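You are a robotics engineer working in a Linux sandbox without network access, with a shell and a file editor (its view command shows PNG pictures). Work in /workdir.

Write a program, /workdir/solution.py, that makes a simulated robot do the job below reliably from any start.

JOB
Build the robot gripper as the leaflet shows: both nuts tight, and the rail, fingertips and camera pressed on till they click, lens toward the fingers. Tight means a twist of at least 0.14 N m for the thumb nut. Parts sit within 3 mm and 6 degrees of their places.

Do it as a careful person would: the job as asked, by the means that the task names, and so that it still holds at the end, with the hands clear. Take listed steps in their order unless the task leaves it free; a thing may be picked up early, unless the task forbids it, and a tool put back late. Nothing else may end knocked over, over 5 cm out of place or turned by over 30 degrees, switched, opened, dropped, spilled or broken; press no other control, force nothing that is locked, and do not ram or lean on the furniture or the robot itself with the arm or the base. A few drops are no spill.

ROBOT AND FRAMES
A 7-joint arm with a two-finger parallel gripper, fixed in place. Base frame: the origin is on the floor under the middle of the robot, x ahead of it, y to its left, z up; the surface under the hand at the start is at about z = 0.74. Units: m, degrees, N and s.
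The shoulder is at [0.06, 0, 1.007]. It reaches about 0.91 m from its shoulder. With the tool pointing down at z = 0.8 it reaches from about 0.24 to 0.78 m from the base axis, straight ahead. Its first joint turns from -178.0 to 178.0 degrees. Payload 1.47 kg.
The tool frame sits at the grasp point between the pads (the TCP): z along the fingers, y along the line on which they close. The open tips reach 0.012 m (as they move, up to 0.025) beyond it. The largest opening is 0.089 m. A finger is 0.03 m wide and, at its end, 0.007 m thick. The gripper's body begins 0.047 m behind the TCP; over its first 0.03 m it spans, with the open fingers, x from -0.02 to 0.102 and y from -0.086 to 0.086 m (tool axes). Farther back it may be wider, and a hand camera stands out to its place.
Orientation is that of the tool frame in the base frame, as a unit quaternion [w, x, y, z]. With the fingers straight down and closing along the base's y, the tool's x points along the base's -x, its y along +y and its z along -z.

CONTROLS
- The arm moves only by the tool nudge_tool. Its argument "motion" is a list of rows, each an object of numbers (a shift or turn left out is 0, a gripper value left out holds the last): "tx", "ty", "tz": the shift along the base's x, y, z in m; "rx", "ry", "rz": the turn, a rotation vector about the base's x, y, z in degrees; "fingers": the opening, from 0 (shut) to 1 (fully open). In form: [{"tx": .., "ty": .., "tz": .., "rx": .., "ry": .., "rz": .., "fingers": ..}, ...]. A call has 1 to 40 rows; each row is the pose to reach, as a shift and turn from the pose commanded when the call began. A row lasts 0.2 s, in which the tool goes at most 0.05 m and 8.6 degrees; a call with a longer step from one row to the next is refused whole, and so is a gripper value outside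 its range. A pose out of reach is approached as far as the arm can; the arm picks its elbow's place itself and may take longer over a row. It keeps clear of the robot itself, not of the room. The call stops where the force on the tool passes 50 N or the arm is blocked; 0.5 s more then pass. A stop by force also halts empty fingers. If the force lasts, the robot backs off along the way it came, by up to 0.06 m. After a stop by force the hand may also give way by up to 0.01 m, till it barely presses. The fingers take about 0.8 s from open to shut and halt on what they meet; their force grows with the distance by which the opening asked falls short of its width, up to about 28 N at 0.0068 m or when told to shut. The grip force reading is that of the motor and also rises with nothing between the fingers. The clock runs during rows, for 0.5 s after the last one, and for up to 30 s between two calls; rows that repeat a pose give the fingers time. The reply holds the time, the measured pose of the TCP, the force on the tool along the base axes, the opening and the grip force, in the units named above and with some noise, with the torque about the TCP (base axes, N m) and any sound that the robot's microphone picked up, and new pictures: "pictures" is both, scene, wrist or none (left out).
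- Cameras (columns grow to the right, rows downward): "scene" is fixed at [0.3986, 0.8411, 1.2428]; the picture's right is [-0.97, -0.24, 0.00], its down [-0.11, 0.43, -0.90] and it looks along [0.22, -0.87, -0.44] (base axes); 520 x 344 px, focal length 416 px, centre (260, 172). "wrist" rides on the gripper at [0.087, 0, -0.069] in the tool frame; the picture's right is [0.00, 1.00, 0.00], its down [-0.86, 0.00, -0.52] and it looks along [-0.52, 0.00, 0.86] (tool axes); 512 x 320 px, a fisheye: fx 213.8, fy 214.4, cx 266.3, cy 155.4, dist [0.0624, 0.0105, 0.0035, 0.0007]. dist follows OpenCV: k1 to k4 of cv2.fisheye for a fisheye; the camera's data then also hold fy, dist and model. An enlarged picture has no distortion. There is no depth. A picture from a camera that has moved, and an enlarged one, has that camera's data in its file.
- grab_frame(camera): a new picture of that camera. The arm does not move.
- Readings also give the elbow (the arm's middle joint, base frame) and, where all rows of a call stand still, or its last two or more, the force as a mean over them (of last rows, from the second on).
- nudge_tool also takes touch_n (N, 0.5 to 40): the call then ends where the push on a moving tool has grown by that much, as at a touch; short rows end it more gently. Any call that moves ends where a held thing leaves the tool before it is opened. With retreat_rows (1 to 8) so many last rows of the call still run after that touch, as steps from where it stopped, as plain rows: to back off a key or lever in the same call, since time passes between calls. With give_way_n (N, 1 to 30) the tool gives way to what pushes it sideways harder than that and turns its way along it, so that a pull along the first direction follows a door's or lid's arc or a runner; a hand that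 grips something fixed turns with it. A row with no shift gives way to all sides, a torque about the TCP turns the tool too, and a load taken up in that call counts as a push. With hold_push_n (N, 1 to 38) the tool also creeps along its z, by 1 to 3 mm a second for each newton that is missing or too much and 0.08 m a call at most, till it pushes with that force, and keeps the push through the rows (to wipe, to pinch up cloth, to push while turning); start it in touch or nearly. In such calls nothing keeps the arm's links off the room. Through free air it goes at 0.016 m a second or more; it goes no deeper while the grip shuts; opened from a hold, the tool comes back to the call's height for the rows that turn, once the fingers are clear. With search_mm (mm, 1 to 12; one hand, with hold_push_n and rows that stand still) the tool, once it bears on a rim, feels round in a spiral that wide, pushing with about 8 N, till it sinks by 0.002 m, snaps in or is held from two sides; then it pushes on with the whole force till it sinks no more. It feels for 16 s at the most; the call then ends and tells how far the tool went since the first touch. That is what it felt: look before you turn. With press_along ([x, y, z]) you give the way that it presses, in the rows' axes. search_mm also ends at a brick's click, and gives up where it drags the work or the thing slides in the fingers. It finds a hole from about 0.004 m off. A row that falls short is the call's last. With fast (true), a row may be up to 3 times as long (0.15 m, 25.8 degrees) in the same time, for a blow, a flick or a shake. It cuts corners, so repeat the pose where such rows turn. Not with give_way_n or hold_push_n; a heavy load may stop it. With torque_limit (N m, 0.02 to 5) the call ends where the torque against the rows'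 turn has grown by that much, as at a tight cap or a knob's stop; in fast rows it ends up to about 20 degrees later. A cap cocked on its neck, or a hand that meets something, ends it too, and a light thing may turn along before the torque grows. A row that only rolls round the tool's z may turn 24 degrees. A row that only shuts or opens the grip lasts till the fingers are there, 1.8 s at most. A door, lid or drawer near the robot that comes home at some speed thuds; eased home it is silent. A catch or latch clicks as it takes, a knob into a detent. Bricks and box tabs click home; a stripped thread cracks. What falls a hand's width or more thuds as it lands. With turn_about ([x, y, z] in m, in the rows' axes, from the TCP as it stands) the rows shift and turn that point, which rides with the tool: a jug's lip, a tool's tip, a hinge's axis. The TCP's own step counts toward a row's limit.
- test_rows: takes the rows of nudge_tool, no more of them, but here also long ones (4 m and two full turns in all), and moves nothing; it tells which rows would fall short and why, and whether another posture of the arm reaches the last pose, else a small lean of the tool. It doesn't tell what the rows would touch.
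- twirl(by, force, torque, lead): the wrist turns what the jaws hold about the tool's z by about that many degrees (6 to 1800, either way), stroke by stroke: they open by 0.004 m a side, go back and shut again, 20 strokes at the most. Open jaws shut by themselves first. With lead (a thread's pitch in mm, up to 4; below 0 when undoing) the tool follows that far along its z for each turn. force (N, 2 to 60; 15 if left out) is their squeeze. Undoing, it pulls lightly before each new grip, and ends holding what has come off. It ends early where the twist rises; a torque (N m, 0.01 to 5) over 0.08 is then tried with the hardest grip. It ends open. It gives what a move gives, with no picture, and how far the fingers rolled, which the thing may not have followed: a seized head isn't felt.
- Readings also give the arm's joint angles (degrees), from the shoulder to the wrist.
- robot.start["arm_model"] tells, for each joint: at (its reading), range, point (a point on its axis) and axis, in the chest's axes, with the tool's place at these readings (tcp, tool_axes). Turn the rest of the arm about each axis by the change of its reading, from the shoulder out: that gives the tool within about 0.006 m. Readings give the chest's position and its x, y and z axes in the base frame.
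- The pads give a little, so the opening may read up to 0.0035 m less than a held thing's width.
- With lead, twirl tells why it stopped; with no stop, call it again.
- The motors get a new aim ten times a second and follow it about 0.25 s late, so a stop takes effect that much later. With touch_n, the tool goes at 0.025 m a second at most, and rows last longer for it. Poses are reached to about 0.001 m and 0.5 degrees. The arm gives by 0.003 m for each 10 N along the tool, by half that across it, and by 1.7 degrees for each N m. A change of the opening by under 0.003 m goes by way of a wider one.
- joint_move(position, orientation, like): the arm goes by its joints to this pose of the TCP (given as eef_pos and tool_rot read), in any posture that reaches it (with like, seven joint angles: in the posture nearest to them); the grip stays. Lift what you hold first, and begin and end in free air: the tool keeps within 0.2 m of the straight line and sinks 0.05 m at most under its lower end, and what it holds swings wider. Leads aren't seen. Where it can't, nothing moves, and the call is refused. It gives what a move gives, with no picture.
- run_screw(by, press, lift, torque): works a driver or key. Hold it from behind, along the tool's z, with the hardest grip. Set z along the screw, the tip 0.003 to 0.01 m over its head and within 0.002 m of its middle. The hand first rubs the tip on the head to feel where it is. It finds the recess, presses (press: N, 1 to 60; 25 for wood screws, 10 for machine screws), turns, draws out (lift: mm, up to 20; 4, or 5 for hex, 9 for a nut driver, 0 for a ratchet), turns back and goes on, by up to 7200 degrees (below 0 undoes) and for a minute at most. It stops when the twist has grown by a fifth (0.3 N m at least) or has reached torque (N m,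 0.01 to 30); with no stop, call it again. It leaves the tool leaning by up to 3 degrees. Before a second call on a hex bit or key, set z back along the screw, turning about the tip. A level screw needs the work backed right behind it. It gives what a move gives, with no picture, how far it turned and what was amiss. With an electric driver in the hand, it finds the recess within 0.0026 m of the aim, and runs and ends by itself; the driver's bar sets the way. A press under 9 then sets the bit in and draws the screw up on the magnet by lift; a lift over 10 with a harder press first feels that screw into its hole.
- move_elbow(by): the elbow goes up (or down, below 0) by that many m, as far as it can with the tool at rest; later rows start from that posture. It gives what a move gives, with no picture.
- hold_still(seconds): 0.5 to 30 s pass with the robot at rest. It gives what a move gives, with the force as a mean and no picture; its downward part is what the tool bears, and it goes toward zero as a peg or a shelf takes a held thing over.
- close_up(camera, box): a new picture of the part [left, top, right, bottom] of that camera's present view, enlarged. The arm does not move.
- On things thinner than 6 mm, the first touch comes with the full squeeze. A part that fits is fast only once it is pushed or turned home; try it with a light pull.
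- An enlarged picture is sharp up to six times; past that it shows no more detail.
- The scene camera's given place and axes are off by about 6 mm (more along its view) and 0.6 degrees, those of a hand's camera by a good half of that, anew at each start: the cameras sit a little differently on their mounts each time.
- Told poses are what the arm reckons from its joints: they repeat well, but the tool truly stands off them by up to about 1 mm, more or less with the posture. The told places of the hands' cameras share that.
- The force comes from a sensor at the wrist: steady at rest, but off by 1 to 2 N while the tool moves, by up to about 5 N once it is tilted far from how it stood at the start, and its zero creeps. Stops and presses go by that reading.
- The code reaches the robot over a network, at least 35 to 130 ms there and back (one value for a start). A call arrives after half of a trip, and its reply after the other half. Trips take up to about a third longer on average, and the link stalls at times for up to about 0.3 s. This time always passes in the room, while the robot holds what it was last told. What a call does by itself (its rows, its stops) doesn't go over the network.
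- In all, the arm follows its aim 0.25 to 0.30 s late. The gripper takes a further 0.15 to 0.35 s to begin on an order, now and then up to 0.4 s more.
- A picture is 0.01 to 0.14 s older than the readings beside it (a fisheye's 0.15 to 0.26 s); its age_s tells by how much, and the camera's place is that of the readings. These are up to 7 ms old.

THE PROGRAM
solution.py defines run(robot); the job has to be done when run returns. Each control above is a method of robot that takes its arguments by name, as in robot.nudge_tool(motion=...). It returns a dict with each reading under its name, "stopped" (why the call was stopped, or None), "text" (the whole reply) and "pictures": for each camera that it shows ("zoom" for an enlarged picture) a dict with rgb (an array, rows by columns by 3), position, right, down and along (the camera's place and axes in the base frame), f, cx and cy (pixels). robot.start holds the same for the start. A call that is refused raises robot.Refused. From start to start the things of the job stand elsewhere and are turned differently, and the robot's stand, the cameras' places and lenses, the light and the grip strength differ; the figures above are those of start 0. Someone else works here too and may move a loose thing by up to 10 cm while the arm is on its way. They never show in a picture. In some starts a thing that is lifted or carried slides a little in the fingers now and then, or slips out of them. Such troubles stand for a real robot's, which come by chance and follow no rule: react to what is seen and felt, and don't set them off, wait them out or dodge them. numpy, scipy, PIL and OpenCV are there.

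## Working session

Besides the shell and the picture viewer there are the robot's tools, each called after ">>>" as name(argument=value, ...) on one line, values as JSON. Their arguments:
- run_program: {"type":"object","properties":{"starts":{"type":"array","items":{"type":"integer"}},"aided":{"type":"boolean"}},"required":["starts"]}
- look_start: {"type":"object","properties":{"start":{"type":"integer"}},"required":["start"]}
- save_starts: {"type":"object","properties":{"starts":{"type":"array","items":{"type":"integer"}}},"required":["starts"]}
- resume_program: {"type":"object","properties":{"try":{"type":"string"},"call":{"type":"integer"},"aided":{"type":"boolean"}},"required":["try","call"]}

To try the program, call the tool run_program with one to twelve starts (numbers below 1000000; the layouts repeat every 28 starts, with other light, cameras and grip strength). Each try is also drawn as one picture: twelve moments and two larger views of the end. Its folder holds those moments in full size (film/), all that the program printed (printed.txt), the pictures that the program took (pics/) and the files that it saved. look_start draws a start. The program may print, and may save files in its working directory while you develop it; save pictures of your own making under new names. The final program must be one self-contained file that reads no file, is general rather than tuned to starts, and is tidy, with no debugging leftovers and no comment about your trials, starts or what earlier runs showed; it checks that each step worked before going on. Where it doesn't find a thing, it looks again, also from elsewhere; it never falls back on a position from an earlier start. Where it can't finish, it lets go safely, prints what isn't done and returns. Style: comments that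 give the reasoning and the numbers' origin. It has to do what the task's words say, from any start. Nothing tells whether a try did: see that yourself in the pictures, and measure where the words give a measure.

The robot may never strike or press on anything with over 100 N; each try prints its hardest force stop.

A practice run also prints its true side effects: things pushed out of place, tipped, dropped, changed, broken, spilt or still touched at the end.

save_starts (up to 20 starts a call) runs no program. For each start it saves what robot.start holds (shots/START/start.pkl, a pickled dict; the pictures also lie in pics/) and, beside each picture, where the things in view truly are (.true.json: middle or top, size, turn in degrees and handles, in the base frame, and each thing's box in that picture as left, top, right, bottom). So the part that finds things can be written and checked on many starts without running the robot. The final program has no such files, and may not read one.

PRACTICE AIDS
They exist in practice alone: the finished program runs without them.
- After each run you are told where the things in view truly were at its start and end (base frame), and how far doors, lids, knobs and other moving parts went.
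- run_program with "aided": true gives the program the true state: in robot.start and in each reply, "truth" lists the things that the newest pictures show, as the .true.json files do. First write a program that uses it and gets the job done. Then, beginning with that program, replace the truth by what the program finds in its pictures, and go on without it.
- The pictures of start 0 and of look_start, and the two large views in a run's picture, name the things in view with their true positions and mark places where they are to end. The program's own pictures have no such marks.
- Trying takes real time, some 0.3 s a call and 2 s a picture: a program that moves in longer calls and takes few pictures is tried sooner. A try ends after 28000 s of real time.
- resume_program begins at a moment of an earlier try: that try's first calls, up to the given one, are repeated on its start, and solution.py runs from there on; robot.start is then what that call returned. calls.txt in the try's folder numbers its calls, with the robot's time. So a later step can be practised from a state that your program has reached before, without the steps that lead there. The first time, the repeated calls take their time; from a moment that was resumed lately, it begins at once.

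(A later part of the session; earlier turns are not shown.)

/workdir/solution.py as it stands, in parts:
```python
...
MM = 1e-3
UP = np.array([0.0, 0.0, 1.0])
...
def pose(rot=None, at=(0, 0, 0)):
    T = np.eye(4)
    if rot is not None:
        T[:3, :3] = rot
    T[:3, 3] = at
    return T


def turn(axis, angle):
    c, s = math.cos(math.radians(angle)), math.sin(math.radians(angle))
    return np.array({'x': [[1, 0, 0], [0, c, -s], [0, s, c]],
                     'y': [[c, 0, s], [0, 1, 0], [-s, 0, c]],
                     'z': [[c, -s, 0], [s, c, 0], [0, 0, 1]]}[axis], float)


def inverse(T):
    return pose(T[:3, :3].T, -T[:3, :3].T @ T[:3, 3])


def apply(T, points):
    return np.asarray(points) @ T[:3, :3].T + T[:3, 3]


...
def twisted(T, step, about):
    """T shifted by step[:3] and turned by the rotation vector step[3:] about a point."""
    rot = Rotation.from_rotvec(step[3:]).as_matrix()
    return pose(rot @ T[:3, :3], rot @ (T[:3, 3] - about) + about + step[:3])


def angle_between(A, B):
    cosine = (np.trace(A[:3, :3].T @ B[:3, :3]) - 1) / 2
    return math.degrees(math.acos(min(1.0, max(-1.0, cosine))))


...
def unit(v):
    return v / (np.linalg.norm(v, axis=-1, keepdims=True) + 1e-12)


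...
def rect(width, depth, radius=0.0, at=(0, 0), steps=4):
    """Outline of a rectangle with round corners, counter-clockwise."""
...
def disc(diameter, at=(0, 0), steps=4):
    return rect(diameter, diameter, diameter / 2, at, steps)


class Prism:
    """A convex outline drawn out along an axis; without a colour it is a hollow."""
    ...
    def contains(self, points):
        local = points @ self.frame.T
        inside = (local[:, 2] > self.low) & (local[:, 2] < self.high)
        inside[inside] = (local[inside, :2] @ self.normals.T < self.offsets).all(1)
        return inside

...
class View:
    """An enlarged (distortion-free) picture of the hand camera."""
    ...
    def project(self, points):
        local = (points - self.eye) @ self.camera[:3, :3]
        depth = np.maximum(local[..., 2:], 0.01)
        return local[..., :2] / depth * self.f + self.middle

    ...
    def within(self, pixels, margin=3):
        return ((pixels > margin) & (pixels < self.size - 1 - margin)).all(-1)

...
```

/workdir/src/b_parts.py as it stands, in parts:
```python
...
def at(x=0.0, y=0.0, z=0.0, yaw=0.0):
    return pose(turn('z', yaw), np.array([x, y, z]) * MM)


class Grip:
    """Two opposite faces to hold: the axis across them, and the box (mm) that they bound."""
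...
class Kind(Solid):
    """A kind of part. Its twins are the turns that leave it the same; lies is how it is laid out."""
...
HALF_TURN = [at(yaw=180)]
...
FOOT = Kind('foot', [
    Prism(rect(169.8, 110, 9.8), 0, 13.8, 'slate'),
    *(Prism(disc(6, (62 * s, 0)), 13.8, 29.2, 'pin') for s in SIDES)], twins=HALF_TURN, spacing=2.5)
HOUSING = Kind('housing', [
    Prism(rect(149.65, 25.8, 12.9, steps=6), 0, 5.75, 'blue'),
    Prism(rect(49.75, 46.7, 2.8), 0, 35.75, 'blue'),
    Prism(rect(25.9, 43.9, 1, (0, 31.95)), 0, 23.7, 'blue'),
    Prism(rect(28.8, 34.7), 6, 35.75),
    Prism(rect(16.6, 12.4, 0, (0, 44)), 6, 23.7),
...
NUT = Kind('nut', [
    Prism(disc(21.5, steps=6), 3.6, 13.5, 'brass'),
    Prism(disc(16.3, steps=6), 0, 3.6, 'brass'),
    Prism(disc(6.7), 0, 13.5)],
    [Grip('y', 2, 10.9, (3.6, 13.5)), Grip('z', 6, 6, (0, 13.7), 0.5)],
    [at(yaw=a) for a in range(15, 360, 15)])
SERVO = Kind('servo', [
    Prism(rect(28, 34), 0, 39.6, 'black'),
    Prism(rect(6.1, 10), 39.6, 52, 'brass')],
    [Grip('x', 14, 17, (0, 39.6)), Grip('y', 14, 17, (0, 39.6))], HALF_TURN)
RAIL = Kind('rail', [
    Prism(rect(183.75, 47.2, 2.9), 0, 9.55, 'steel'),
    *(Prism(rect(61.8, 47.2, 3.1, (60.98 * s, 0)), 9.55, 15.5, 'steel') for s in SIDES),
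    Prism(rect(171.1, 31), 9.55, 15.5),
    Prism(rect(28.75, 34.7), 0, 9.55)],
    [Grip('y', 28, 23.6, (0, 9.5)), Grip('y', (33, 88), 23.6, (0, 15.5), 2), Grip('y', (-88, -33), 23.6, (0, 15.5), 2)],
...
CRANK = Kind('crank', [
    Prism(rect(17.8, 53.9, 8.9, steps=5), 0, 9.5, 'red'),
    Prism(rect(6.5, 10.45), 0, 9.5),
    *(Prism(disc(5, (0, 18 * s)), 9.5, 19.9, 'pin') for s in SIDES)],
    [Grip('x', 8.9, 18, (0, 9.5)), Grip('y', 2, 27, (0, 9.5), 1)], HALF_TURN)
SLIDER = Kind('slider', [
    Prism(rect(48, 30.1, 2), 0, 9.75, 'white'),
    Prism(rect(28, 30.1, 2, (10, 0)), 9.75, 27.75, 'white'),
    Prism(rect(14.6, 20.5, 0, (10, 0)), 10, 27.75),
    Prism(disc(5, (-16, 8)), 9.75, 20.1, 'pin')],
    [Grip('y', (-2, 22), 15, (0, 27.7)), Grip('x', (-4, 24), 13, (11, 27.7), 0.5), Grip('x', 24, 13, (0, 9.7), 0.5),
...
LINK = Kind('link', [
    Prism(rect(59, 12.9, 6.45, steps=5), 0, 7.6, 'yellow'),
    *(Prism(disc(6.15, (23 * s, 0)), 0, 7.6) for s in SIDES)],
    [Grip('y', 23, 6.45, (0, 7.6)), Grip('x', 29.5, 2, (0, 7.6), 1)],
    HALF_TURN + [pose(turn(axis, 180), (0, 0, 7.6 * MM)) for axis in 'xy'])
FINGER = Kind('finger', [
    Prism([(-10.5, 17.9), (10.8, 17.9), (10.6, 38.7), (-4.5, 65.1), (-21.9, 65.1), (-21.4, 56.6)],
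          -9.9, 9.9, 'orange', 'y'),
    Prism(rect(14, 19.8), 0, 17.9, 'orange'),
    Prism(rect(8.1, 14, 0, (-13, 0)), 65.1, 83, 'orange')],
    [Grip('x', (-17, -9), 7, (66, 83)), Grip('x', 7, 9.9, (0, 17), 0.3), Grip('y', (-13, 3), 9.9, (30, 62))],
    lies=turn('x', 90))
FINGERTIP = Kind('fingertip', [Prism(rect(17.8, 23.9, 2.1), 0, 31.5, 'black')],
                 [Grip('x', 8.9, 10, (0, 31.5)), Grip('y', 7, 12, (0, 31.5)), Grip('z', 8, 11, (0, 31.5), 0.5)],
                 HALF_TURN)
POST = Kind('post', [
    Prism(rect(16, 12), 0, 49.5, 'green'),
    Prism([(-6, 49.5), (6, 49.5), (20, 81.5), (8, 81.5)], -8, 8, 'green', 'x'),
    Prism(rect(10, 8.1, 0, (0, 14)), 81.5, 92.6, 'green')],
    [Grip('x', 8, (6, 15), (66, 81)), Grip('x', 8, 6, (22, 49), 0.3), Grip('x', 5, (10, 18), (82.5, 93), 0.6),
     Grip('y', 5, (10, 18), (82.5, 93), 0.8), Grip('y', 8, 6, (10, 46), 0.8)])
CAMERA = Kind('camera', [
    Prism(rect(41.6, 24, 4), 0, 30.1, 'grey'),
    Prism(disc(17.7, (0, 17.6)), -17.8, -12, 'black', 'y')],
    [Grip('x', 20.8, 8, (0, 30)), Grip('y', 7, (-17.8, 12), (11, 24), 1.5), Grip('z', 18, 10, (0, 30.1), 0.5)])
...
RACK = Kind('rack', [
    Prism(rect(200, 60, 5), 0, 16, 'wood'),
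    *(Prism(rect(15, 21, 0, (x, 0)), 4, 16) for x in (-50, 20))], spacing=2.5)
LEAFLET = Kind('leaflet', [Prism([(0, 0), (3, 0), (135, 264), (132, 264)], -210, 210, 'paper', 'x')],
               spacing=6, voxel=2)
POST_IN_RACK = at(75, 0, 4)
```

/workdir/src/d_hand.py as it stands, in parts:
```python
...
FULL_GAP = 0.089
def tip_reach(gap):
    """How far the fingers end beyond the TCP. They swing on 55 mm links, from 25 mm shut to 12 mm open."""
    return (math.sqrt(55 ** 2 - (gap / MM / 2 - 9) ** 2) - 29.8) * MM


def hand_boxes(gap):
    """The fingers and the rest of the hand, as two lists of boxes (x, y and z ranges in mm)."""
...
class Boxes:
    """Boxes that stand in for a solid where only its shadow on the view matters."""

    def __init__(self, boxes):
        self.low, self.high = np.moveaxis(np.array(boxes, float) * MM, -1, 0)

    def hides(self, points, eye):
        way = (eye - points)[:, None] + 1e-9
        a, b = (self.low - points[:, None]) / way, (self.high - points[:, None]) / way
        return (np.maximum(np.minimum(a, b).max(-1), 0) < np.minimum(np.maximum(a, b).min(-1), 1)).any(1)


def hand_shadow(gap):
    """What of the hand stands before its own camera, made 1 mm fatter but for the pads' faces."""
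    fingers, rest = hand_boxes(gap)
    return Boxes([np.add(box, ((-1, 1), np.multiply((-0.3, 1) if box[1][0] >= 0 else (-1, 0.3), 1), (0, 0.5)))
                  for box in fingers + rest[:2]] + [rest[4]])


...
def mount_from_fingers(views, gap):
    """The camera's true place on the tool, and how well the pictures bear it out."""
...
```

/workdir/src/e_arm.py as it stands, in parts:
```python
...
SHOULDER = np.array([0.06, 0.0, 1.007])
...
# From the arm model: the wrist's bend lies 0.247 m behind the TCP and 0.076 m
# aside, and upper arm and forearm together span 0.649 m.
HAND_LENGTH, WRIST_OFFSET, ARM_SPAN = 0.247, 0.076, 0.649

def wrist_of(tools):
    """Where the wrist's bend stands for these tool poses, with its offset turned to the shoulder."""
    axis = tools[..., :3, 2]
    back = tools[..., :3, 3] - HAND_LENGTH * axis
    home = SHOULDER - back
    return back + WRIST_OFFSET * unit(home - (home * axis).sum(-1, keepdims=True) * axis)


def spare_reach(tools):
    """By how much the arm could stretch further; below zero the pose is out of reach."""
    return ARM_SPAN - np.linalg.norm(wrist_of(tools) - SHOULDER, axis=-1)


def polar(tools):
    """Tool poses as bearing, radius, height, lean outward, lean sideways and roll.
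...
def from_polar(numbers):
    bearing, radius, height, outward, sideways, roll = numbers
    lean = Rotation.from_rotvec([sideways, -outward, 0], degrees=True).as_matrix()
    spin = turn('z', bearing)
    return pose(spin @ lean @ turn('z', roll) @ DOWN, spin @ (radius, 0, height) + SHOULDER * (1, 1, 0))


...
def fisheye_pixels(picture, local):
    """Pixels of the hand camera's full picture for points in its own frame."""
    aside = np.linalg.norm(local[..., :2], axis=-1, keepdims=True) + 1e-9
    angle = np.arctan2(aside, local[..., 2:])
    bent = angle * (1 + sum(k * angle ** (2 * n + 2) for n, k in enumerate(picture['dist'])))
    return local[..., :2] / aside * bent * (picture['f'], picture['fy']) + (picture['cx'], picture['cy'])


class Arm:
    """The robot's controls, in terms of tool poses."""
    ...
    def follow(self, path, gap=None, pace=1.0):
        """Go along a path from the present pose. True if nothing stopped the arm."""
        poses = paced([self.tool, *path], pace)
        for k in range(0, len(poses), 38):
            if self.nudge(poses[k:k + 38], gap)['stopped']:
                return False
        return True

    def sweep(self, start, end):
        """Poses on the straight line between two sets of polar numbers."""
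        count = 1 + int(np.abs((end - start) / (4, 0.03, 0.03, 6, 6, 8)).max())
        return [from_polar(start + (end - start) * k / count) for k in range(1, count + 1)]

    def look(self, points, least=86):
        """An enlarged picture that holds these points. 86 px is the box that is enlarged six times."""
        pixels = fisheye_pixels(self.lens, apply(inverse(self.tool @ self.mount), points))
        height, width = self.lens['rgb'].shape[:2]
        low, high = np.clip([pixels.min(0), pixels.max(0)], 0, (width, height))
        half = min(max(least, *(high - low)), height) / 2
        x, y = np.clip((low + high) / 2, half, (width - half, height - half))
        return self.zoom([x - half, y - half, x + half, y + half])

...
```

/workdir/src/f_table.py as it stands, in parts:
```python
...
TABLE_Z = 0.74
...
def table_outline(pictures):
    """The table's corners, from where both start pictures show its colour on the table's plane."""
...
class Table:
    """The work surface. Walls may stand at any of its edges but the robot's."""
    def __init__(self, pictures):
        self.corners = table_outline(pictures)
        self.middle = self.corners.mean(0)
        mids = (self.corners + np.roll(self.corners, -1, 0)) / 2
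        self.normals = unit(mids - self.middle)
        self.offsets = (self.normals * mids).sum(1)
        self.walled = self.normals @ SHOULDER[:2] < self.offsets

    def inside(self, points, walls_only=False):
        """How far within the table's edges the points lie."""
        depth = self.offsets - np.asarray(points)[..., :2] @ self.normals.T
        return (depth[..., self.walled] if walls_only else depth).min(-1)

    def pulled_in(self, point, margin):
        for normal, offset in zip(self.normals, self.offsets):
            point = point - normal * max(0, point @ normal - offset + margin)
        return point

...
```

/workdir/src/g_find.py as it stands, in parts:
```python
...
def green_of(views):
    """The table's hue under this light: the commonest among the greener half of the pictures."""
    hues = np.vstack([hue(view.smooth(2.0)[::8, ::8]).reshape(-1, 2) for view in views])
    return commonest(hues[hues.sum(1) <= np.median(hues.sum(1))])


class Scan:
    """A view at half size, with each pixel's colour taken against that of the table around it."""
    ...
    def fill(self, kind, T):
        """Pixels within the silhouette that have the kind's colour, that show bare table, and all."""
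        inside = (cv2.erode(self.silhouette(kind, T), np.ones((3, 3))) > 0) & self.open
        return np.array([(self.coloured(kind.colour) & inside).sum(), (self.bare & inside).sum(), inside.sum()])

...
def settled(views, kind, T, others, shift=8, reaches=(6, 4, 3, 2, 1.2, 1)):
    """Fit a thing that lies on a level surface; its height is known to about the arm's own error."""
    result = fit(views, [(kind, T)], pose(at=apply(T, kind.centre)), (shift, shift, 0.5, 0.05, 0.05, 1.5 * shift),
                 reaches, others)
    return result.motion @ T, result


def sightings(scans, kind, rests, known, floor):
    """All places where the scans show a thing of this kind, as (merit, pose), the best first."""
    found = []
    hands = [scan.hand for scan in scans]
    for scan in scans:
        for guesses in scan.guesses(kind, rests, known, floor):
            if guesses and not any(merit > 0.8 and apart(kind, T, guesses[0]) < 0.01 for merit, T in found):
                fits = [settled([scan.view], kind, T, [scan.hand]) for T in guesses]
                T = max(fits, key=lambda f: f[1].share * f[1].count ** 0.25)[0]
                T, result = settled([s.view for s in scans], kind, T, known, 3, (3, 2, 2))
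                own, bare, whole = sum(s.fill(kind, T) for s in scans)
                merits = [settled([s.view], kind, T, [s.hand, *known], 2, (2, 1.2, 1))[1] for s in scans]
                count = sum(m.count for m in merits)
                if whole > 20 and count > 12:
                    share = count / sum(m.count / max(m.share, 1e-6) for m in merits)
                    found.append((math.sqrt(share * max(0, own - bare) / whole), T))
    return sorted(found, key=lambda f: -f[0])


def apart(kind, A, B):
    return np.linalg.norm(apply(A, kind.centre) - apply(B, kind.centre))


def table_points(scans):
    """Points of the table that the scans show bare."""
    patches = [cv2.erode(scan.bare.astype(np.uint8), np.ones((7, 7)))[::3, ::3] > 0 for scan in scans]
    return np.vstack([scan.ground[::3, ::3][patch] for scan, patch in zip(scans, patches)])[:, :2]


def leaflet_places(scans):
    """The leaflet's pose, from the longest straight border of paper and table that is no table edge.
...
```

```bash
cd /workdir
python - <<'E'
p='/workdir/src/g_find.py'; s=open(p).read()
a=s.index("def sightings("); b=s.index("def apart(")
s=s[:a]+'''def merit(scans, kind, T, known):
    """How well the scans bear out a thing in this pose, from 0 to 1, by its edges and its colour."""
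    own, bare, whole = sum(scan.fill(kind, T) for scan in scans)
    fits = [settled([scan.view], kind, T, [scan.hand, *known], 2, (2, 1.2, 1))[1] for scan in scans]
    borne = sum(result.count for _, result in enumerate(fits))
    if whole < 20 or borne < 12:
        return 0.0
    share = borne / sum(result.count / max(result.share, 1e-6) for result in fits)
    return math.sqrt(share * max(0, own - 2 * bare) / whole)


def sightings(scans, kind, rests, known, floor):
    """The places where the scans show a thing of this kind, as (merit, pose), the best first."""
    found = []
    for scan in scans:
        for guesses in scan.guesses(kind, rests, known, floor):
            fits = [settled([scan.view], kind, T, [scan.hand]) for T in guesses]
            for T, result in sorted(fits, key=lambda f: -f[1].share * f[1].count ** 0.25)[:4]:
                if result.share > 0.3 and not any(alike(kind, T, other) for _, other in found):
                    showing = [s for s in scans if s.view.within(s.view.project(apply(T, kind.points))).mean() > 0.2]
                    T, _ = settled([s.view for s in showing], kind, T, known, 3, (3, 2, 2))
                    found.append((merit(showing or [scan], kind, T, known), T))
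    found.sort(key=lambda f: -f[0])
    return [f for k, f in enumerate(found) if all(apart(kind, f[1], T) > 0.6 * kind.radius for _, T in found[:k])]


def alike(kind, A, B):
    return apart(kind, A, B) < 0.003 and min(angle_between(A @ twin, B) for twin in kind.twins) < 8


'''.replace("sum(result.count for _, result in enumerate(fits))","sum(result.count for result in fits)")+s[b:]
open(p,'w').write(s)

p='/workdir/src/b_parts.py'; s=open(p).read()
s=s.replace("""FINGERTIP = Kind('fingertip', [Prism(rect(17.8, 23.9, 2.1), 0, 31.5, 'black')],
                 [Grip('x', 8.9, 10, (0, 31.5)), Grip('y', 7, 12, (0, 31.5)), Grip('z', 8, 11, (0, 31.5), 0.5)],
                 HALF_TURN)""","""FINGERTIP = Kind('fingertip', [
    Prism(rect(17.8, 23.9, 2.1), 0, 31.5, 'black'),
    Prism(rect(8.7, 14.6), 0, 18)],
    [Grip('x', 8.9, 10, (0, 31.5)), Grip('y', 7, 12, (0, 31.5)), Grip('z', 8, 11, (0, 31.5), 0.5)], HALF_TURN)""")
s=s.replace("""    Prism(disc(17.7, (0, 17.6)), -17.8, -12, 'black', 'y')],""","""    Prism(disc(17.7, (0, 17.6)), -17.8, -12, 'black', 'y'),
    Prism(rect(10.6, 8.7), 0, 12)],""")
open(p,'w').write(s)

p='/workdir/src/f_table.py'; s=open(p).read()
a=s.index("    def pulled_in(")
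s=s[:a]+'''    def widen(self, points):
        """Take in points where closer pictures showed the table: glare may have hidden some of it."""
        self.offsets = np.maximum(self.offsets, np.percentile(points @ self.normals.T, 99.8, axis=0))
'''
s=s.replace("""        self.corners = table_outline(pictures)
        self.middle = self.corners.mean(0)
        mids = (self.corners + np.roll(self.corners, -1, 0)) / 2
        self.normals = unit(mids - self.middle)
""","""        corners = table_outline(pictures)
        mids = (corners + np.roll(corners, -1, 0)) / 2
        self.normals = unit(mids - corners.mean(0))
""")
open(p,'w').write(s)

p='/workdir/src/e_arm.py'; s=open(p).read()
a=s.index("    def sweep("); b=s.index("    def look(")
s=s[:a]+s[b:]
open(p,'w').write(s)
E
cat > src/h_room.py <<'E'


# ---------------------------------------------------------------------------
# Keeping clear of things
# ---------------------------------------------------------------------------

def box_points(boxes, spacing):
    """Points on the faces of boxes (mm), at most so far apart."""
    points = []
    for box in boxes:
        axes = [np.linspace(a, b, 1 + math.ceil((b - a) / spacing)) for a, b in box]
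        grid = np.stack(np.meshgrid(*axes, indexing='ij'), -1).reshape(-1, 3)
        points.append(grid[(grid[..., None] == np.array(box)).any((1, 2))])
    return np.vstack(points) * MM


def swept_boxes(shut, wide):
    """The hand's boxes, grown to all that they pass through between two openings."""
    return [[[(min(a[0], b[0]), max(a[1], b[1])) for a, b in zip(*pair)] for pair in zip(*group)]
            for group in zip(hand_boxes(shut), hand_boxes(wide))]


@functools.cache
def hand_points(shut, wide):
    fingers, rest = swept_boxes(shut, wide)
    return box_points(fingers, 4), box_points(rest, 15)


def forearm_points(tools):
    """Points along the wrist and the forearm, which are about 0.055 m thick around them.

    The wrist's bend may also hang straight below the hand's axis.
    """
    axis, wrist = tools[:, :3, 2], wrist_of(tools)
    back = tools[:, :3, 3] - HAND_LENGTH * axis
    hanging = back - WRIST_OFFSET * unit(UP - axis[:, 2:] * axis) * (axis[:, 2:] > -0.9)
    home = unit(SHOULDER - wrist)
    # The elbow stands above the line to the shoulder, by the triangle of forearm and upper arm.
    span = np.minimum(np.linalg.norm(SHOULDER - wrist, axis=1, keepdims=True), ARM_SPAN)
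    cosine = np.clip((FOREARM ** 2 + span ** 2 - (ARM_SPAN - FOREARM) ** 2) / (2 * FOREARM * span), -1, 1)
    way = home * cosine + unit(UP - home[:, 2:] * home) * np.sqrt(1 - cosine ** 2)
    return np.stack([back, hanging, wrist, wrist + 0.07 * way, wrist + 0.14 * way, wrist + 0.21 * way], 1)


class Relief:
    """The height of whatever stands at each point of the table, on a grid of 1 mm.

    What is above the relief can also leave straight upward, so one test serves a pose and the way to it.
    """
    CORNER, SHAPE = np.array([-0.2, -1.1]), (1400, 2200)

    def __init__(self, things, table):
        top = np.full(self.SHAPE, TABLE_Z, np.float32)
        for solid, T in things:
            for prism in solid.prisms:
                if prism.colour:
                    self.paint(top, prism, T)
        self.maps = {1: (cv2.dilate(top, np.ones((3, 3))), 1)}
        coarse = cv2.dilate(top, np.ones((5, 5)))[2::4, 2::4].copy()
        cells = self.CORNER + (np.moveaxis(np.indices(coarse.shape), 0, -1) + 0.5) * 4 * MM
        coarse[table.inside(cells, walls_only=True) < 0] = 2.0
        for margin in (8, 20, 56):
            brush = cv2.getStructuringElement(cv2.MORPH_ELLIPSE, (margin // 2 + 1,) * 2)
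            self.maps[margin] = (cv2.dilate(coarse, brush), 4)

    def paint(self, top, prism, T):
        corners = apply(T, prism.corners())
        low = np.clip(((corners.min(0)[:2] - self.CORNER) / MM).astype(int), 0, self.SHAPE)
        high = np.clip(((corners.max(0)[:2] - self.CORNER) / MM).astype(int) + 1, 0, self.SHAPE)
        x, y = (self.CORNER[k] + (np.arange(low[k], high[k]) + 0.5) * MM for k in (0, 1))
        ceiling, floor = np.full((len(x), len(y)), np.inf), np.full((len(x), len(y)), -np.inf)
        faces = np.vstack([np.c_[prism.normals, 0 * prism.offsets], UP, -UP]) @ prism.frame @ T[:3, :3].T
        for (a, b, c), d in zip(faces, (faces @ corners.T).max(1)):
            height = (d - a * x[:, None] - b * y) / (c if abs(c) > 1e-5 else 1e-5)
            if c > -1e-5:
                ceiling = np.minimum(ceiling, height)
            else:
                floor = np.maximum(floor, height)
        window = top[low[0]:high[0], low[1]:high[1]]
        window[...] = np.where(ceiling > floor, np.maximum(window, ceiling), window)

    def above(self, points, margin):
        """The least height of each row of points over what stands within margin (mm) of them."""
        grid, step = self.maps[margin]
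        index = np.clip(((points[..., :2] - self.CORNER) / (step * MM)).astype(int), 0, np.array(grid.shape) - 1)
        return (points[..., 2] - grid[index[..., 0], index[..., 1]]).min(-1)

    def over(self, tools, points, margin):
        """The same for points that ride on the tool."""
        return self.above(points @ tools[:, :3, :3].transpose(0, 2, 1) + tools[:, None, :3, 3], margin)

    def spare(self, tools, shut, wide):
        """How much lower the hand could be: the fingers to the millimetre, the rest with 5 mm in hand."""
        fingers, rest = hand_points(shut, wide)
        return np.minimum.reduce([self.over(tools, fingers, 1), self.over(tools, rest, 8) - 0.005,
                                  self.above(forearm_points(tools), 56) - 0.06])

    def route(self, start, goal, gap, load):
        """A way from polar numbers to a pose, as low as is safe, since a part that slips should not fall far.

        load holds points of what is carried, in the tool frame. Returns None if there is no such way.
        """
        end = polar(goal)
        count = 3 + int(np.abs((end - start) / (1.5, 0.015, 0.03, 4, 4, 6)).max())
        share = np.linspace(0, 1, count)[:, None]
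        fingers, rest = hand_points(*[round(gap, 2)] * 2)
        points, ways = np.vstack([fingers[::3], rest, load]), []
        for dip in (0, 0.06, 0.13, 0.22):
            numbers = start + (end - start) * share
            numbers[:, 1] -= np.sin(math.pi * share[:, 0]) ** 0.7 * np.clip(numbers[:, 1] - 0.32, 0, dip)
            tools = np.array([from_polar(row) for row in numbers])
            need = 0.015 - np.minimum(self.over(tools, points, 20), self.above(forearm_points(tools), 56) - 0.055)
            steps = [np.linalg.norm(B[:3, 3] - A[:3, 3]) + 0.002 * angle_between(A, B) for A, B in zip(tools, tools[1:])]
            marks = np.r_[0, np.cumsum(steps)]
            # Ramps of one in one, and a level stretch of 20 mm beyond each high place.
            ramps = np.maximum(0, np.abs(marks - marks[:, None]) - 0.02)
            tools[:, 2, 3] = (np.maximum(0, need) + tools[:, 2, 3] - ramps).max(1)
            short = max(0, 0.002 - spare_reach(tools).min())
            ways.append((tools[:, 2, 3].mean() + 0.2 * dip + 20 * short, short, tools))
        _, short, tools = min(ways, key=lambda way: way[0])
        return [*tools, goal] if short < 0.008 else None
E
cat > src/i_grasp.py <<'E'


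# ---------------------------------------------------------------------------
# Grasps: which hold serves both where a part lies and where it is to go
# ---------------------------------------------------------------------------

# The fingers stand this much wider than a part while they go round it.
PLAY = 0.009
# Leaning further than this, the wrist would come down to the things on the table.
MOST_LEAN = 56


class Grasps:
    """All the ways to hold a kind: the tool's pose in the part's frame, the width held, and a cost."""

    def __init__(self, kind):
        rows = [row for grip in kind.grips for row in self.of_grip(kind, grip)]
        self.tools, self.widths, self.costs = (np.concatenate(column) for column in zip(*rows))

    @staticmethod
    def of_grip(kind, grip):
        width, face = round(grip.size[1], 4), grip.size[0] * grip.size[2]
        share = (np.arange(14) + 0.5) / 14 - 0.5
        patch = np.array([(u * grip.size[0], 0, v * grip.size[2]) for u in share for v in share])
        depth, side = np.array(list(itertools.product([*range(5, 12), *range(12, 38, 2)], (0, 6, -6, 12, -12)))).T * MM
        # The pads' own faces are left out: they are meant to touch.
        fingers, rest = swept_boxes(width + 1.5 * MM, min(width + PLAY, FULL_GAP))
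        hand = Boxes([np.add(box, ((-1.2, 1.2), (0, 0), (0, 1.2))) for box in fingers + rest])
        for angle, flip in itertools.product(range(0, 360, 5), (0, 180)):
            rot = turn('y', angle) @ turn('z', flip)
            x, _, z = (patch @ rot).T
            tip = depth - np.abs(rot[:, 2]) @ (grip.size * (0.5, 0, 0.5))
            # A pad is 29 mm wide and 42 mm long, and its corners are round.
            ahead = tip[:, None] - 0.8 * MM - z
            aside = 14.5 * MM - np.abs(x - side[:, None])
            held = (ahead > 0) & (ahead < 42 * MM) & (aside > 0) & (ahead + aside > 2.5 * MM)
            area = held.mean(1) * face
            keep = np.flatnonzero(area > min(18e-6, 0.4 * face))
            tools = np.tile(grip.frame @ pose(rot), (len(keep), 1, 1))
            tools[:, :3, 3] += np.c_[side, 0 * side, tip - tip_reach(width)][keep] @ tools[0, :3, :3].T if len(keep) else 0
            free = ~hand.holds((kind.points[::3] - tools[:, None, :3, 3]) @ (grip.frame[:3, :3] @ rot))
            middle = apply(grip.frame, held @ patch / np.maximum(1, held.sum(1))[:, None])
            lever = np.linalg.norm(middle - kind.weight_at, axis=1)
            cost = grip.cost + 2.5 * (1 - np.minimum(1, area / min(face, 300e-6))) ** 2 + 8 * lever + 40 * np.abs(side)
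            yield tools[free], np.full(free.sum(), width), (cost + 5 * depth)[keep][free]


grasps_of = functools.cache(Grasps)


def lean_of(tools):
    return np.degrees(np.arccos(np.clip(-tools[..., 2, 2], -1, 1)))


def strain(tools):
    """What these poses cost the arm; infinite where it can't take them."""
    _, radius, _, _, _, roll = np.moveaxis(polar(tools), -1, 0)
    lean, reach = lean_of(tools), spare_reach(tools)
    tucked = np.linalg.norm((wrist_of(tools) - SHOULDER)[..., :2], axis=-1)
    cost = (lean / 25) ** 2 + 0.02 * lean + (roll / 130) ** 4 + (roll / 250) ** 2
    cost += 40 * np.maximum(0, 0.03 - reach) + 15 * np.maximum(0, 0.22 - tucked)
    # The last joint turns 175 degrees either way; a sideways lean uses some of that.
    return np.where((reach > 0.006) & (tucked > 0.13) & (radius > 0.2) & (np.abs(roll) < 168 - 0.5 * lean), cost, np.inf)


def upright_ways(kind, places, lean):
    """For each place of a part and each grasp, whether the fingers close level and the hand leans no further."""
    ups = places[:, 2, :3] @ grasps_of(kind).tools[:, :3, :3]
    return ((np.abs(ups[..., 1]) < 0.05) & (ups[..., 2] <= 1e-3 - math.cos(math.radians(lean)))).T


def lying_ways(kind, rest):
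    """The cost of each grasp of a part that lies on an empty table, wherever that is."""
    grasps = grasps_of(kind)
    costs = np.full(len(grasps.costs), np.inf)
    for place in rest @ np.array(kind.twins):
        for width in np.unique(grasps.widths):
            index = np.flatnonzero(upright_ways(kind, place[None], MOST_LEAN)[0] & (grasps.widths == width))
            tools = place @ grasps.tools[index]
            fingers, body = (box_points(boxes, 200) @ tools[:, 2, :3].T + tools[:, 2, 3]
                             for boxes in swept_boxes(width, min(width + PLAY, FULL_GAP)))
            free = (fingers.min(0) > 1.3 * MM) & (body.min(0) > 7 * MM)
            costs[index[free]] = np.minimum(costs[index[free]], (lean_of(tools[free]) / 25) ** 2)
    return costs


lying_ways_of = functools.cache(lambda kind: [lying_ways(kind, rest) for rest in kind.rests])


class Stance:
    """What each grasp costs with the part in a given pose. Clearance is tested only when asked for."""

    def __init__(self, kind, T, relief, lean=MOST_LEAN, only=None, skews=(0,)):
        self.grasps, self.relief = grasps_of(kind), relief
        # A skewed grasp comes at the part turned about the vertical; the closing pads swing it round.
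        middle = apply(T, kind.centre)
        self.places = np.array([twisted(T @ twin, np.radians([0, 0, 0, 0, 0, skew]), middle)
                                for skew in skews for twin in kind.twins])
        self.skews = np.repeat(np.abs(skews), len(kind.twins))
        self.play = PLAY + 2 * kind.radius * np.sin(np.radians(self.skews))
        ways = upright_ways(kind, self.places, lean)
        place, grasp = np.nonzero(ways if only is None else ways & only)
        self.costs = np.full(ways.shape, np.inf)
        tools = self.places[place] @ self.grasps.tools[grasp]
        # A first, cheap test: the fingertips' corners must be above the table.
        tips = np.array([tip_reach(width) for width in np.unique(self.grasps.widths)])
        tips = tips[np.searchsorted(np.unique(self.grasps.widths), self.grasps.widths[grasp])]
        lowest = tools[:, 2, 3] + tips * tools[:, 2, 2] - 0.016 * np.abs(tools[:, 2, 0]) - self.floor(T, kind)
        keep = (lowest > 1.2 * MM) & (self.grasps.widths[grasp] + self.play[place] < FULL_GAP + 0.004)
        if keep.any():
            self.costs[place[keep], grasp[keep]] = strain(tools[keep]) + 0.1 * self.skews[place[keep]]
        self.tested = np.zeros(len(self.grasps.costs), bool)
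        self.level = min(self.floor(T, kind) - TABLE_Z, 0.002)

    @staticmethod
    def floor(T, kind):
        return apply(T, kind.corners)[:, 2].min()

    def tool(self, grasp):
        return self.places[self.costs[:, grasp].argmin()] @ self.grasps.tools[grasp]

    def opening(self, grasp):
        return min(FULL_GAP, self.grasps.widths[grasp] + self.play[self.costs[:, grasp].argmin()])

    def test(self, index):
        """Test the hand's clearance in these grasps, at the part and 40 mm back along the fingers."""
        index = index[~self.tested[index]]
        self.tested[index] = True
        place, grasp = np.nonzero(np.isfinite(self.costs[:, index]))
        grasp = index[grasp]
        openings = np.c_[self.grasps.widths[grasp], np.minimum(FULL_GAP, self.grasps.widths[grasp] + self.play[place])]
        for pair in np.unique(openings, axis=0):
            rows = (openings == pair).all(1)
            tools = self.places[place[rows]] @ self.grasps.tools[grasp[rows]]
            # The relief's table is the nominal one; the part's own underside tells the true height.
            tools[:, 2, 3] -= self.level * (self.level < 0.002)
            spare = np.minimum(self.relief.spare(tools, *pair), self.relief.spare(tools @ at(z=-40), *pair))
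            self.costs[place[rows], grasp[rows]] += np.where(spare > 0.9 * MM, 0, np.inf)


def best_grasps(stances, extra=0.0, count=1):
    """The cheapest grasps that serve in all the stances, with their costs."""
    base = stances[0].grasps.costs + extra
    for batch in itertools.count(1):
        total = base + sum(stance.costs.min(0) for stance in stances)
        order = np.argsort(total)[:np.isfinite(total).sum()]
        tested = np.logical_and.reduce([stance.tested[order] for stance in stances])
        if tested[:count].all():
            return order[:count], total[order[:count]]
        for stance in stances:
            stance.test(order[~tested][:min(20 * batch, 150)])
E
python - <<'E'
p='/workdir/src/d_hand.py'; s=open(p).read()
s=s.replace('''"""Boxes that stand in for a solid where only its shadow on the view matters."""''','''"""A shape made of boxes along the axes."""''')
s=s.replace('''    def hides(self, points, eye):
        way = (eye - points)[:, None] + 1e-9
''','''    def holds(self, points):
        """For each row of points, whether any of them lies in a box."""
        return np.any([((points > low) & (points < high)).all(-1).any(-1) for low, high in zip(self.low, self.high)], 0)

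    def hides(self, points, eye):
        way = (eye - points)[:, None] + 1e-9
''')
s=s.replace("np.multiply((-0.3, 1) if box[1][0] >= 0 else (-1, 0.3), 1)","(-0.3, 1) if box[1][0] >= 0 else (-1, 0.3)")
open(p,'w').write(s)
p='/workdir/src/e_arm.py'; s=open(p).read()
s=s.replace('''# aside, and upper arm and forearm together span 0.649 m.
HAND_LENGTH, WRIST_OFFSET, ARM_SPAN = 0.247, 0.076, 0.649''','''# aside, the forearm is 0.351 m long, and with the upper arm it spans 0.649 m.
HAND_LENGTH, WRIST_OFFSET, FOREARM, ARM_SPAN = 0.247, 0.076, 0.351, 0.649''')
open(p,'w').write(s)
E
cat > src/j_scene.py <<'E'


# ---------------------------------------------------------------------------
# What is where on the table
# ---------------------------------------------------------------------------

# Large things come first, so that small ones of a like colour aren't sought within them.
KIT = {FOOT: 1, RACK: 1, RAIL: 1, HOUSING: 1, FINGER: 2, LINK: 2, CRANK: 1, POST: 1, SERVO: 1, SLIDER: 2,
       CAMERA: 1, FINGERTIP: 2, NUT: 2}
# True parts score about 0.7 to 0.95, and things that only resemble them under 0.55.
SURE = 0.6


class Trouble(Exception):
    """Something did not go as planned; the text says what."""


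class Thing:
    def __init__(self, kind, T):
        self.kind, self.pose, self.built = kind, T, False

    @property
    def middle(self):
        return apply(self.pose, self.kind.centre)


class Scene:
    """The things on the table, and the looking that keeps their places true."""

    def __init__(self, arm, pictures):
        self.arm, self.table = arm, Table(pictures)
        self.things, self.green, self.calibrated = [], None, False
        self.cells = np.array(list(itertools.product(np.arange(0, 1.05, 0.02), np.arange(-1, 1, 0.02), [TABLE_Z])))

    def of(self, kind):
        return [thing for thing in self.things if thing.kind is kind]

    def shapes(self, *without):
        return [(thing.kind, thing.pose) for thing in self.things if thing not in without]

    def relief(self, *without):
        return Relief(self.shapes(*without), self.table)

    def missing(self):
        return [kind for kind, count in KIT.items() if len(self.of(kind)) < count]

    def travel(self, goal, gap=None, held=None):
        """Go to a pose in free air, round and over the things. The gap is set on the way."""
        arm = self.arm
        load = apply(inverse(arm.tool) @ held.pose, held.kind.points[::4]) if held else np.zeros((0, 3))
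        path = self.relief(held).route(arm.numbers(), goal, max(arm.gap, gap or 0), load)
        if path is None:
            raise Trouble('there is no free way for the hand')
        if not arm.follow(path, gap, 0.8 if held else 1.0):
            raise Trouble(f'the arm was stopped on its way: {arm.reply["stopped"]}')

    def scan(self, view):
        return Scan(view, self.green, self.arm.gap)

    def floor(self, point):
        """The height at which a loose part would lie here: on the table, the foot or the rack."""
        for thing in self.of(FOOT) + self.of(RACK):
            plate = thing.kind.prisms[0]
            if plate.contains(apply(inverse(thing.pose), [[*point[:2], thing.pose[2, 3] + MM]]))[0]:
                return thing.pose[2, 3] + plate.high
        return TABLE_Z if self.table.inside(point) > -0.02 else None

    def detect(self, scans, any_way):
        """Add those of the missing things that the scans show: laid out as usual, or lying in any way."""
        for kind in self.missing():
            found = []
            if kind is POST:
                # The rack hides the post's lower end, so the post is sought in its slot first.
                for rack in self.of(RACK):
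                    for yaw in (0, 180):
                        T, _ = settled([s.view for s in scans], POST, rack.pose @ POST_IN_RACK @ at(yaw=yaw),
                                       self.shapes(), 1, (3, 2, 1.5))
                        found.append((merit(scans, POST, T, self.shapes()), T))
                found = sorted(found, key=lambda f: -f[0])[:1]
            if not (found and found[0][0] > SURE):
                rests = kind.rests if any_way and kind not in (FOOT, RACK) else [kind.usual]
                found = sightings(scans, kind, rests, self.shapes(), self.floor)
            for score, T in found[:KIT[kind] - len(self.of(kind))]:
                if score > SURE:
                    self.things.append(Thing(kind, T))

    def overview(self, interest):
        """Take a picture from high up, from where it shows most of the cells of interest; they count less after it."""
        arm, here = self.arm, self.arm.numbers()
        middle = np.array([arm.lens['cx'], 105])
        best = []
        # Leaning by 18 degrees, the upper part of the camera's picture looks straight down from 0.3 m.
        for bearing, (radius, lean) in itertools.product(range(-84, 85, 6), ((0.3, 18), (0.42, 18), (0.55, 18), (0.67, 20), (0.7, 28))):
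            tool = from_polar((bearing, radius, 0.978, lean, 0, 0))
            if self.table.inside(apply(tool, [[0, 0, 0], [0.108, 0, -0.06]]), walls_only=True).min() > 0.11:
                pixels = fisheye_pixels(arm.lens, apply(inverse(tool @ arm.mount), self.cells))
                shown = np.clip((92 - np.abs(pixels - middle + (0, 8)).max(1)) / 20, 0, 1)
                way = abs(bearing - here[0]) / 60 + abs(radius - here[1])
                best.append((interest @ shown / (1 + 0.35 * way), tool, shown))
        _, tool, shown = max(best, key=lambda b: b[0])
        interest *= 1 - 0.9 * shown
        self.travel(tool, FULL_GAP)
        if not self.calibrated:
            x = arm.lens['cx']
            mount, share = mount_from_fingers([arm.zoom([x + a, 165, x + a + 120, 285]) for a in (-140, 20)], arm.gap)
            if share > 0.8:
                arm.mount, self.calibrated = mount, True
        return arm.zoom([*(middle - 105), *(middle + 105)])

    def open_cells(self):
        """The cells where a part could lie within the arm's reach."""
        radius = np.linalg.norm((self.cells - SHOULDER)[:, :2], axis=1)
        free = (self.table.inside(self.cells) > 0.03) & (radius > 0.22) & (radius < 0.9)
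        for leaflet in self.of(LEAFLET):
            x, y, _ = apply(inverse(leaflet.pose), self.cells).T
            free &= (np.abs(x) > 0.21) | (y < 0)
        return free

    def survey(self):
        """Find all the things, looking on from other places while any is missing."""
        # Parts are seldom laid out at the very edge, so that is looked at last.
        interest = np.clip(self.table.inside(self.cells) / 0.15, 0.2, 1) ** 2
        views = []
        for _ in range(24):
            wanted = interest * self.open_cells()
            views.append(self.overview(wanted))
            interest = np.where(self.open_cells(), wanted, interest)
            if wanted.sum() < 0.3 * self.open_cells().sum() and self.calibrated:
                self.green = green_of(views)
                for view in views:
                    view.place(self.arm.mount)
                scans = [self.scan(view) for view in views]
                self.table.widen(table_points(scans))
                self.things = [Thing(LEAFLET, T) for T in leaflet_places(scans)]
                self.detect(scans, any_way=False)
                if len(views) > 14:
                    self.detect(scans, any_way=True)
                if not self.missing() and (self.of(LEAFLET) or len(views) > 14):
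                    return

    def search(self, near):
        """Look for the missing things, first around a point and then ever further away."""
        distance = np.linalg.norm((self.cells - near)[:, :2], axis=1)
        interest = self.open_cells() * (np.exp(-(distance / 0.11) ** 2) + 0.03 / (1 + (distance / 0.2) ** 2))
        scans = []
        while self.missing() and len(scans) < 12:
            scans.append(self.scan(self.overview(interest)))
            self.review(scans[-1])
            self.detect(scans[-3:], any_way=True)

    def review(self, scan, *without):
        """Strike out loose things that the scan should show in full but doesn't, and look for them in it."""
        for thing in [t for t in self.things if not t.built and t.kind not in (RACK, LEAFLET) and t not in without]:
            own, bare, whole = scan.fill(thing.kind, thing.pose)
            if whole > 60 and bare > 0.3 * whole:
                self.things.remove(thing)
        self.detect([scan], any_way=False)
E
cat > dev/collect.py <<'E'


import pickle
def run(robot):
    arm=Arm(robot); log=[]
    z=arm.zoom
    def zoom(box):
        pic=robot.close_up(camera='wrist',box=[int(round(v)) for v in box])['pictures']['zoom']
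        log.append(dict(tag='fingers' if box[1]>100 else 'survey',pic=pic,gap=arm.gap,tcp=arm.tool[:3,3].copy()))
        view=View(pic,arm.tool[:3,3],arm.mount); arm.tool=view.tool; return view
    arm.zoom=zoom
    scene=Scene(arm,robot.start['pictures'])
    try: scene.survey()
    finally:
        pickle.dump(log,open('log.pkl','wb'))
        pickle.dump(dict(things=[(t.kind.name,t.pose) for t in scene.things],table=vars(scene.table),mount=arm.mount),open('scene.pkl','wb'))
    print(len(log),arm.reply['t'],[k.name for k in scene.missing()],len(scene.of(LEAFLET)),arm.reply['joint angles'])
E
cat src/*.py dev/collect.py > solution.py; cd dev; sed -i 's/^for k in NAMES.values.*//' t_det.py; python t_det.py 13 | head -14
```

```text
13 leaflet [(array([0.81, 0.  ]), -90.0), (array([0.81, 0.01]), -90.0)] 0.9
   foot  | 0.92 1.8mm 0.3 [0.6s]
   rack  | 0.90 [0.4s]
   rail  | 0.78 1.0mm 0.0 [0.3s]
   housing  | 0.88 1.2mm 0.1 [0.5s]
   finger  | 0.93 0.7mm 0.3 | 0.87 1.3mm 0.3 [0.4s]
   link  | 0.90 1.5mm 0.2 | 0.88 0.8mm 0.3 [0.2s]
   crank  | 0.89 1.3mm 0.5 [0.1s]
   servo  | 0.79 1.2mm 0.3 [0.3s]
   slider  | 0.94 0.4mm 0.5 | 0.87 1.4mm 0.7 | 0.48 174.6mm 34.7 [0.8s]
   camera  | 0.88 1.4mm 0.2 [0.2s]
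   fingertip  | 0.98 1.3mm 0.3 | 0.90 1.4mm 0.4 [0.2s]
   nut  | 0.87 361.7mm 1.5 | 0.84 0.8mm 0.8 [0.1s]
```

>>> run_program(starts=[0,4])

```text
start 0: the program ran to its end; ended at 26 s after 18 calls; force stops 0; side effects: none; picture: runs/011_start0/film.png
truly, at the start (base frame, m): mounting foot middle [0.646, 0.016, 0.755], turned 0.0 degrees; palm housing middle [0.336, 0.1, 0.758], turned 27.0 degrees; servo motor middle [0.467, 0.319, 0.767], turned -43.0 degrees; servo crank middle [0.861, 0.309, 0.75], turned 68.0 degrees; finger slider middle [0.506, -0.119, 0.754], turned -147.0 degrees; drive link middle [0.405, -0.04, 0.744], turned -173.0 degrees; gripper finger middle [0.463, -0.214, 0.75], turned 6.0 degrees; finger slider middle [0.595, -0.236, 0.754], turned -161.0 degrees; drive link middle [0.646, -0.155, 0.744], turned 18.0 degrees; gripper finger middle [0.552, -0.368, 0.75], turned 140.0 degrees; camera post middle [0.733, -0.236, 0.791], turned -95.0 degrees; thumb nut middle [0.567, -0.083, 0.747], turned -2.0 degrees; thumb nut middle [0.452, 0.045, 0.747], turned -164.0 degrees; slide rail middle [0.665, 0.202, 0.748], turned -51.0 degrees; rubber fingertip middle [0.627, -0.37, 0.756], turned 49.0 degrees; rubber fingertip middle [0.719, -0.384, 0.756], turned -53.0 degrees
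truly, at the end (base frame, m): mounting foot middle [0.646, 0.016, 0.755], turned 0.0 degrees; palm housing middle [0.336, 0.1, 0.758], turned 27.0 degrees; servo motor middle [0.467, 0.319, 0.767], turned -43.0 degrees; servo crank middle [0.861, 0.309, 0.75], turned 68.0 degrees; finger slider middle [0.506, -0.119, 0.754], turned -147.0 degrees; drive link middle [0.405, -0.04, 0.744], turned -173.0 degrees; gripper finger middle [0.463, -0.214, 0.75], turned 6.0 degrees; finger slider middle [0.595, -0.236, 0.754], turned -161.0 degrees; drive link middle [0.646, -0.155, 0.744], turned 18.0 degrees; gripper finger middle [0.552, -0.368, 0.75], turned 140.0 degrees; camera post middle [0.733, -0.236, 0.791], turned -95.0 degrees; thumb nut middle [0.567, -0.083, 0.747], turned -2.0 degrees; thumb nut middle [0.452, 0.045, 0.747], turned -164.0 degrees; slide rail middle [0.665, 0.202, 0.748], turned -51.0 degrees; rubber fingertip middle [0.627, -0.37, 0.756], turned 49.0 degrees; rubber fingertip middle [0.719, -0.384, 0.756], turned -53.0 degrees
10 25.5 [] 2 [24.4, 26.4, -22.9, 88.8, 14.2, 47.2, -8.4]

start 4: the program ran to its end; ended at 92 s after 28 calls; force stops 0; side effects: none; picture: runs/011_start4/film.png
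truly, at the start (base frame, m): mounting foot middle [0.672, 0.034, 0.755], turned -92.0 degrees; palm housing middle [0.595, 0.399, 0.758], turned -23.0 degrees; servo motor middle [0.851, 0.379, 0.767], turned 141.0 degrees; servo crank middle [0.486, 0.279, 0.75], turned -153.0 degrees; finger slider middle [0.565, 0.057, 0.754], turned -33.0 degrees; drive link middle [0.538, -0.071, 0.744], turned 157.0 degrees; gripper finger middle [0.687, -0.245, 0.75], turned -5.0 degrees; finger slider middle [0.628, -0.331, 0.754], turned 72.0 degrees; drive link middle [0.52, 0.127, 0.744], turned -26.0 degrees; gripper finger middle [0.453, -0.185, 0.75], turned -154.0 degrees; camera post middle [0.812, -0.198, 0.791], turned -91.0 degrees; thumb nut middle [0.583, 0.214, 0.747], turned 27.0 degrees; thumb nut middle [0.805, 0.051, 0.747], turned -8.0 degrees; slide rail middle [0.718, 0.201, 0.748], turned 162.0 degrees; rubber fingertip middle [0.504, -0.315, 0.756], turned -170.0 degrees; rubber fingertip middle [0.621, -0.259, 0.756], turned 122.0 degrees
truly, at the end (base frame, m): mounting foot middle [0.672, 0.034, 0.755], turned -92.0 degrees; palm housing middle [0.595, 0.399, 0.758], turned -23.0 degrees; servo motor middle [0.851, 0.379, 0.767], turned 141.0 degrees; servo crank middle [0.486, 0.279, 0.75], turned -153.0 degrees; finger slider middle [0.565, 0.057, 0.754], turned -33.0 degrees; drive link middle [0.538, -0.071, 0.744], turned 157.0 degrees; gripper finger middle [0.687, -0.245, 0.75], turned -5.0 degrees; finger slider middle [0.628, -0.331, 0.754], turned 72.0 degrees; drive link middle [0.52, 0.127, 0.744], turned -26.0 degrees; gripper finger middle [0.453, -0.185, 0.75], turned -154.0 degrees; camera post middle [0.812, -0.198, 0.791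], turned -91.0 degrees; thumb nut middle [0.583, 0.214, 0.747], turned 27.0 degrees; thumb nut middle [0.805, 0.051, 0.747], turned -8.0 degrees; slide rail middle [0.718, 0.201, 0.748], turned 162.0 degrees; rubber fingertip middle [0.504, -0.315, 0.756], turned -170.0 degrees; rubber fingertip middle [0.621, -0.259, 0.756], turned 122.0 degrees
15 92.0 [] 2 [18.5, 24.6, -0.6, 89.4, 0.3, 46.0, 0.1]
```

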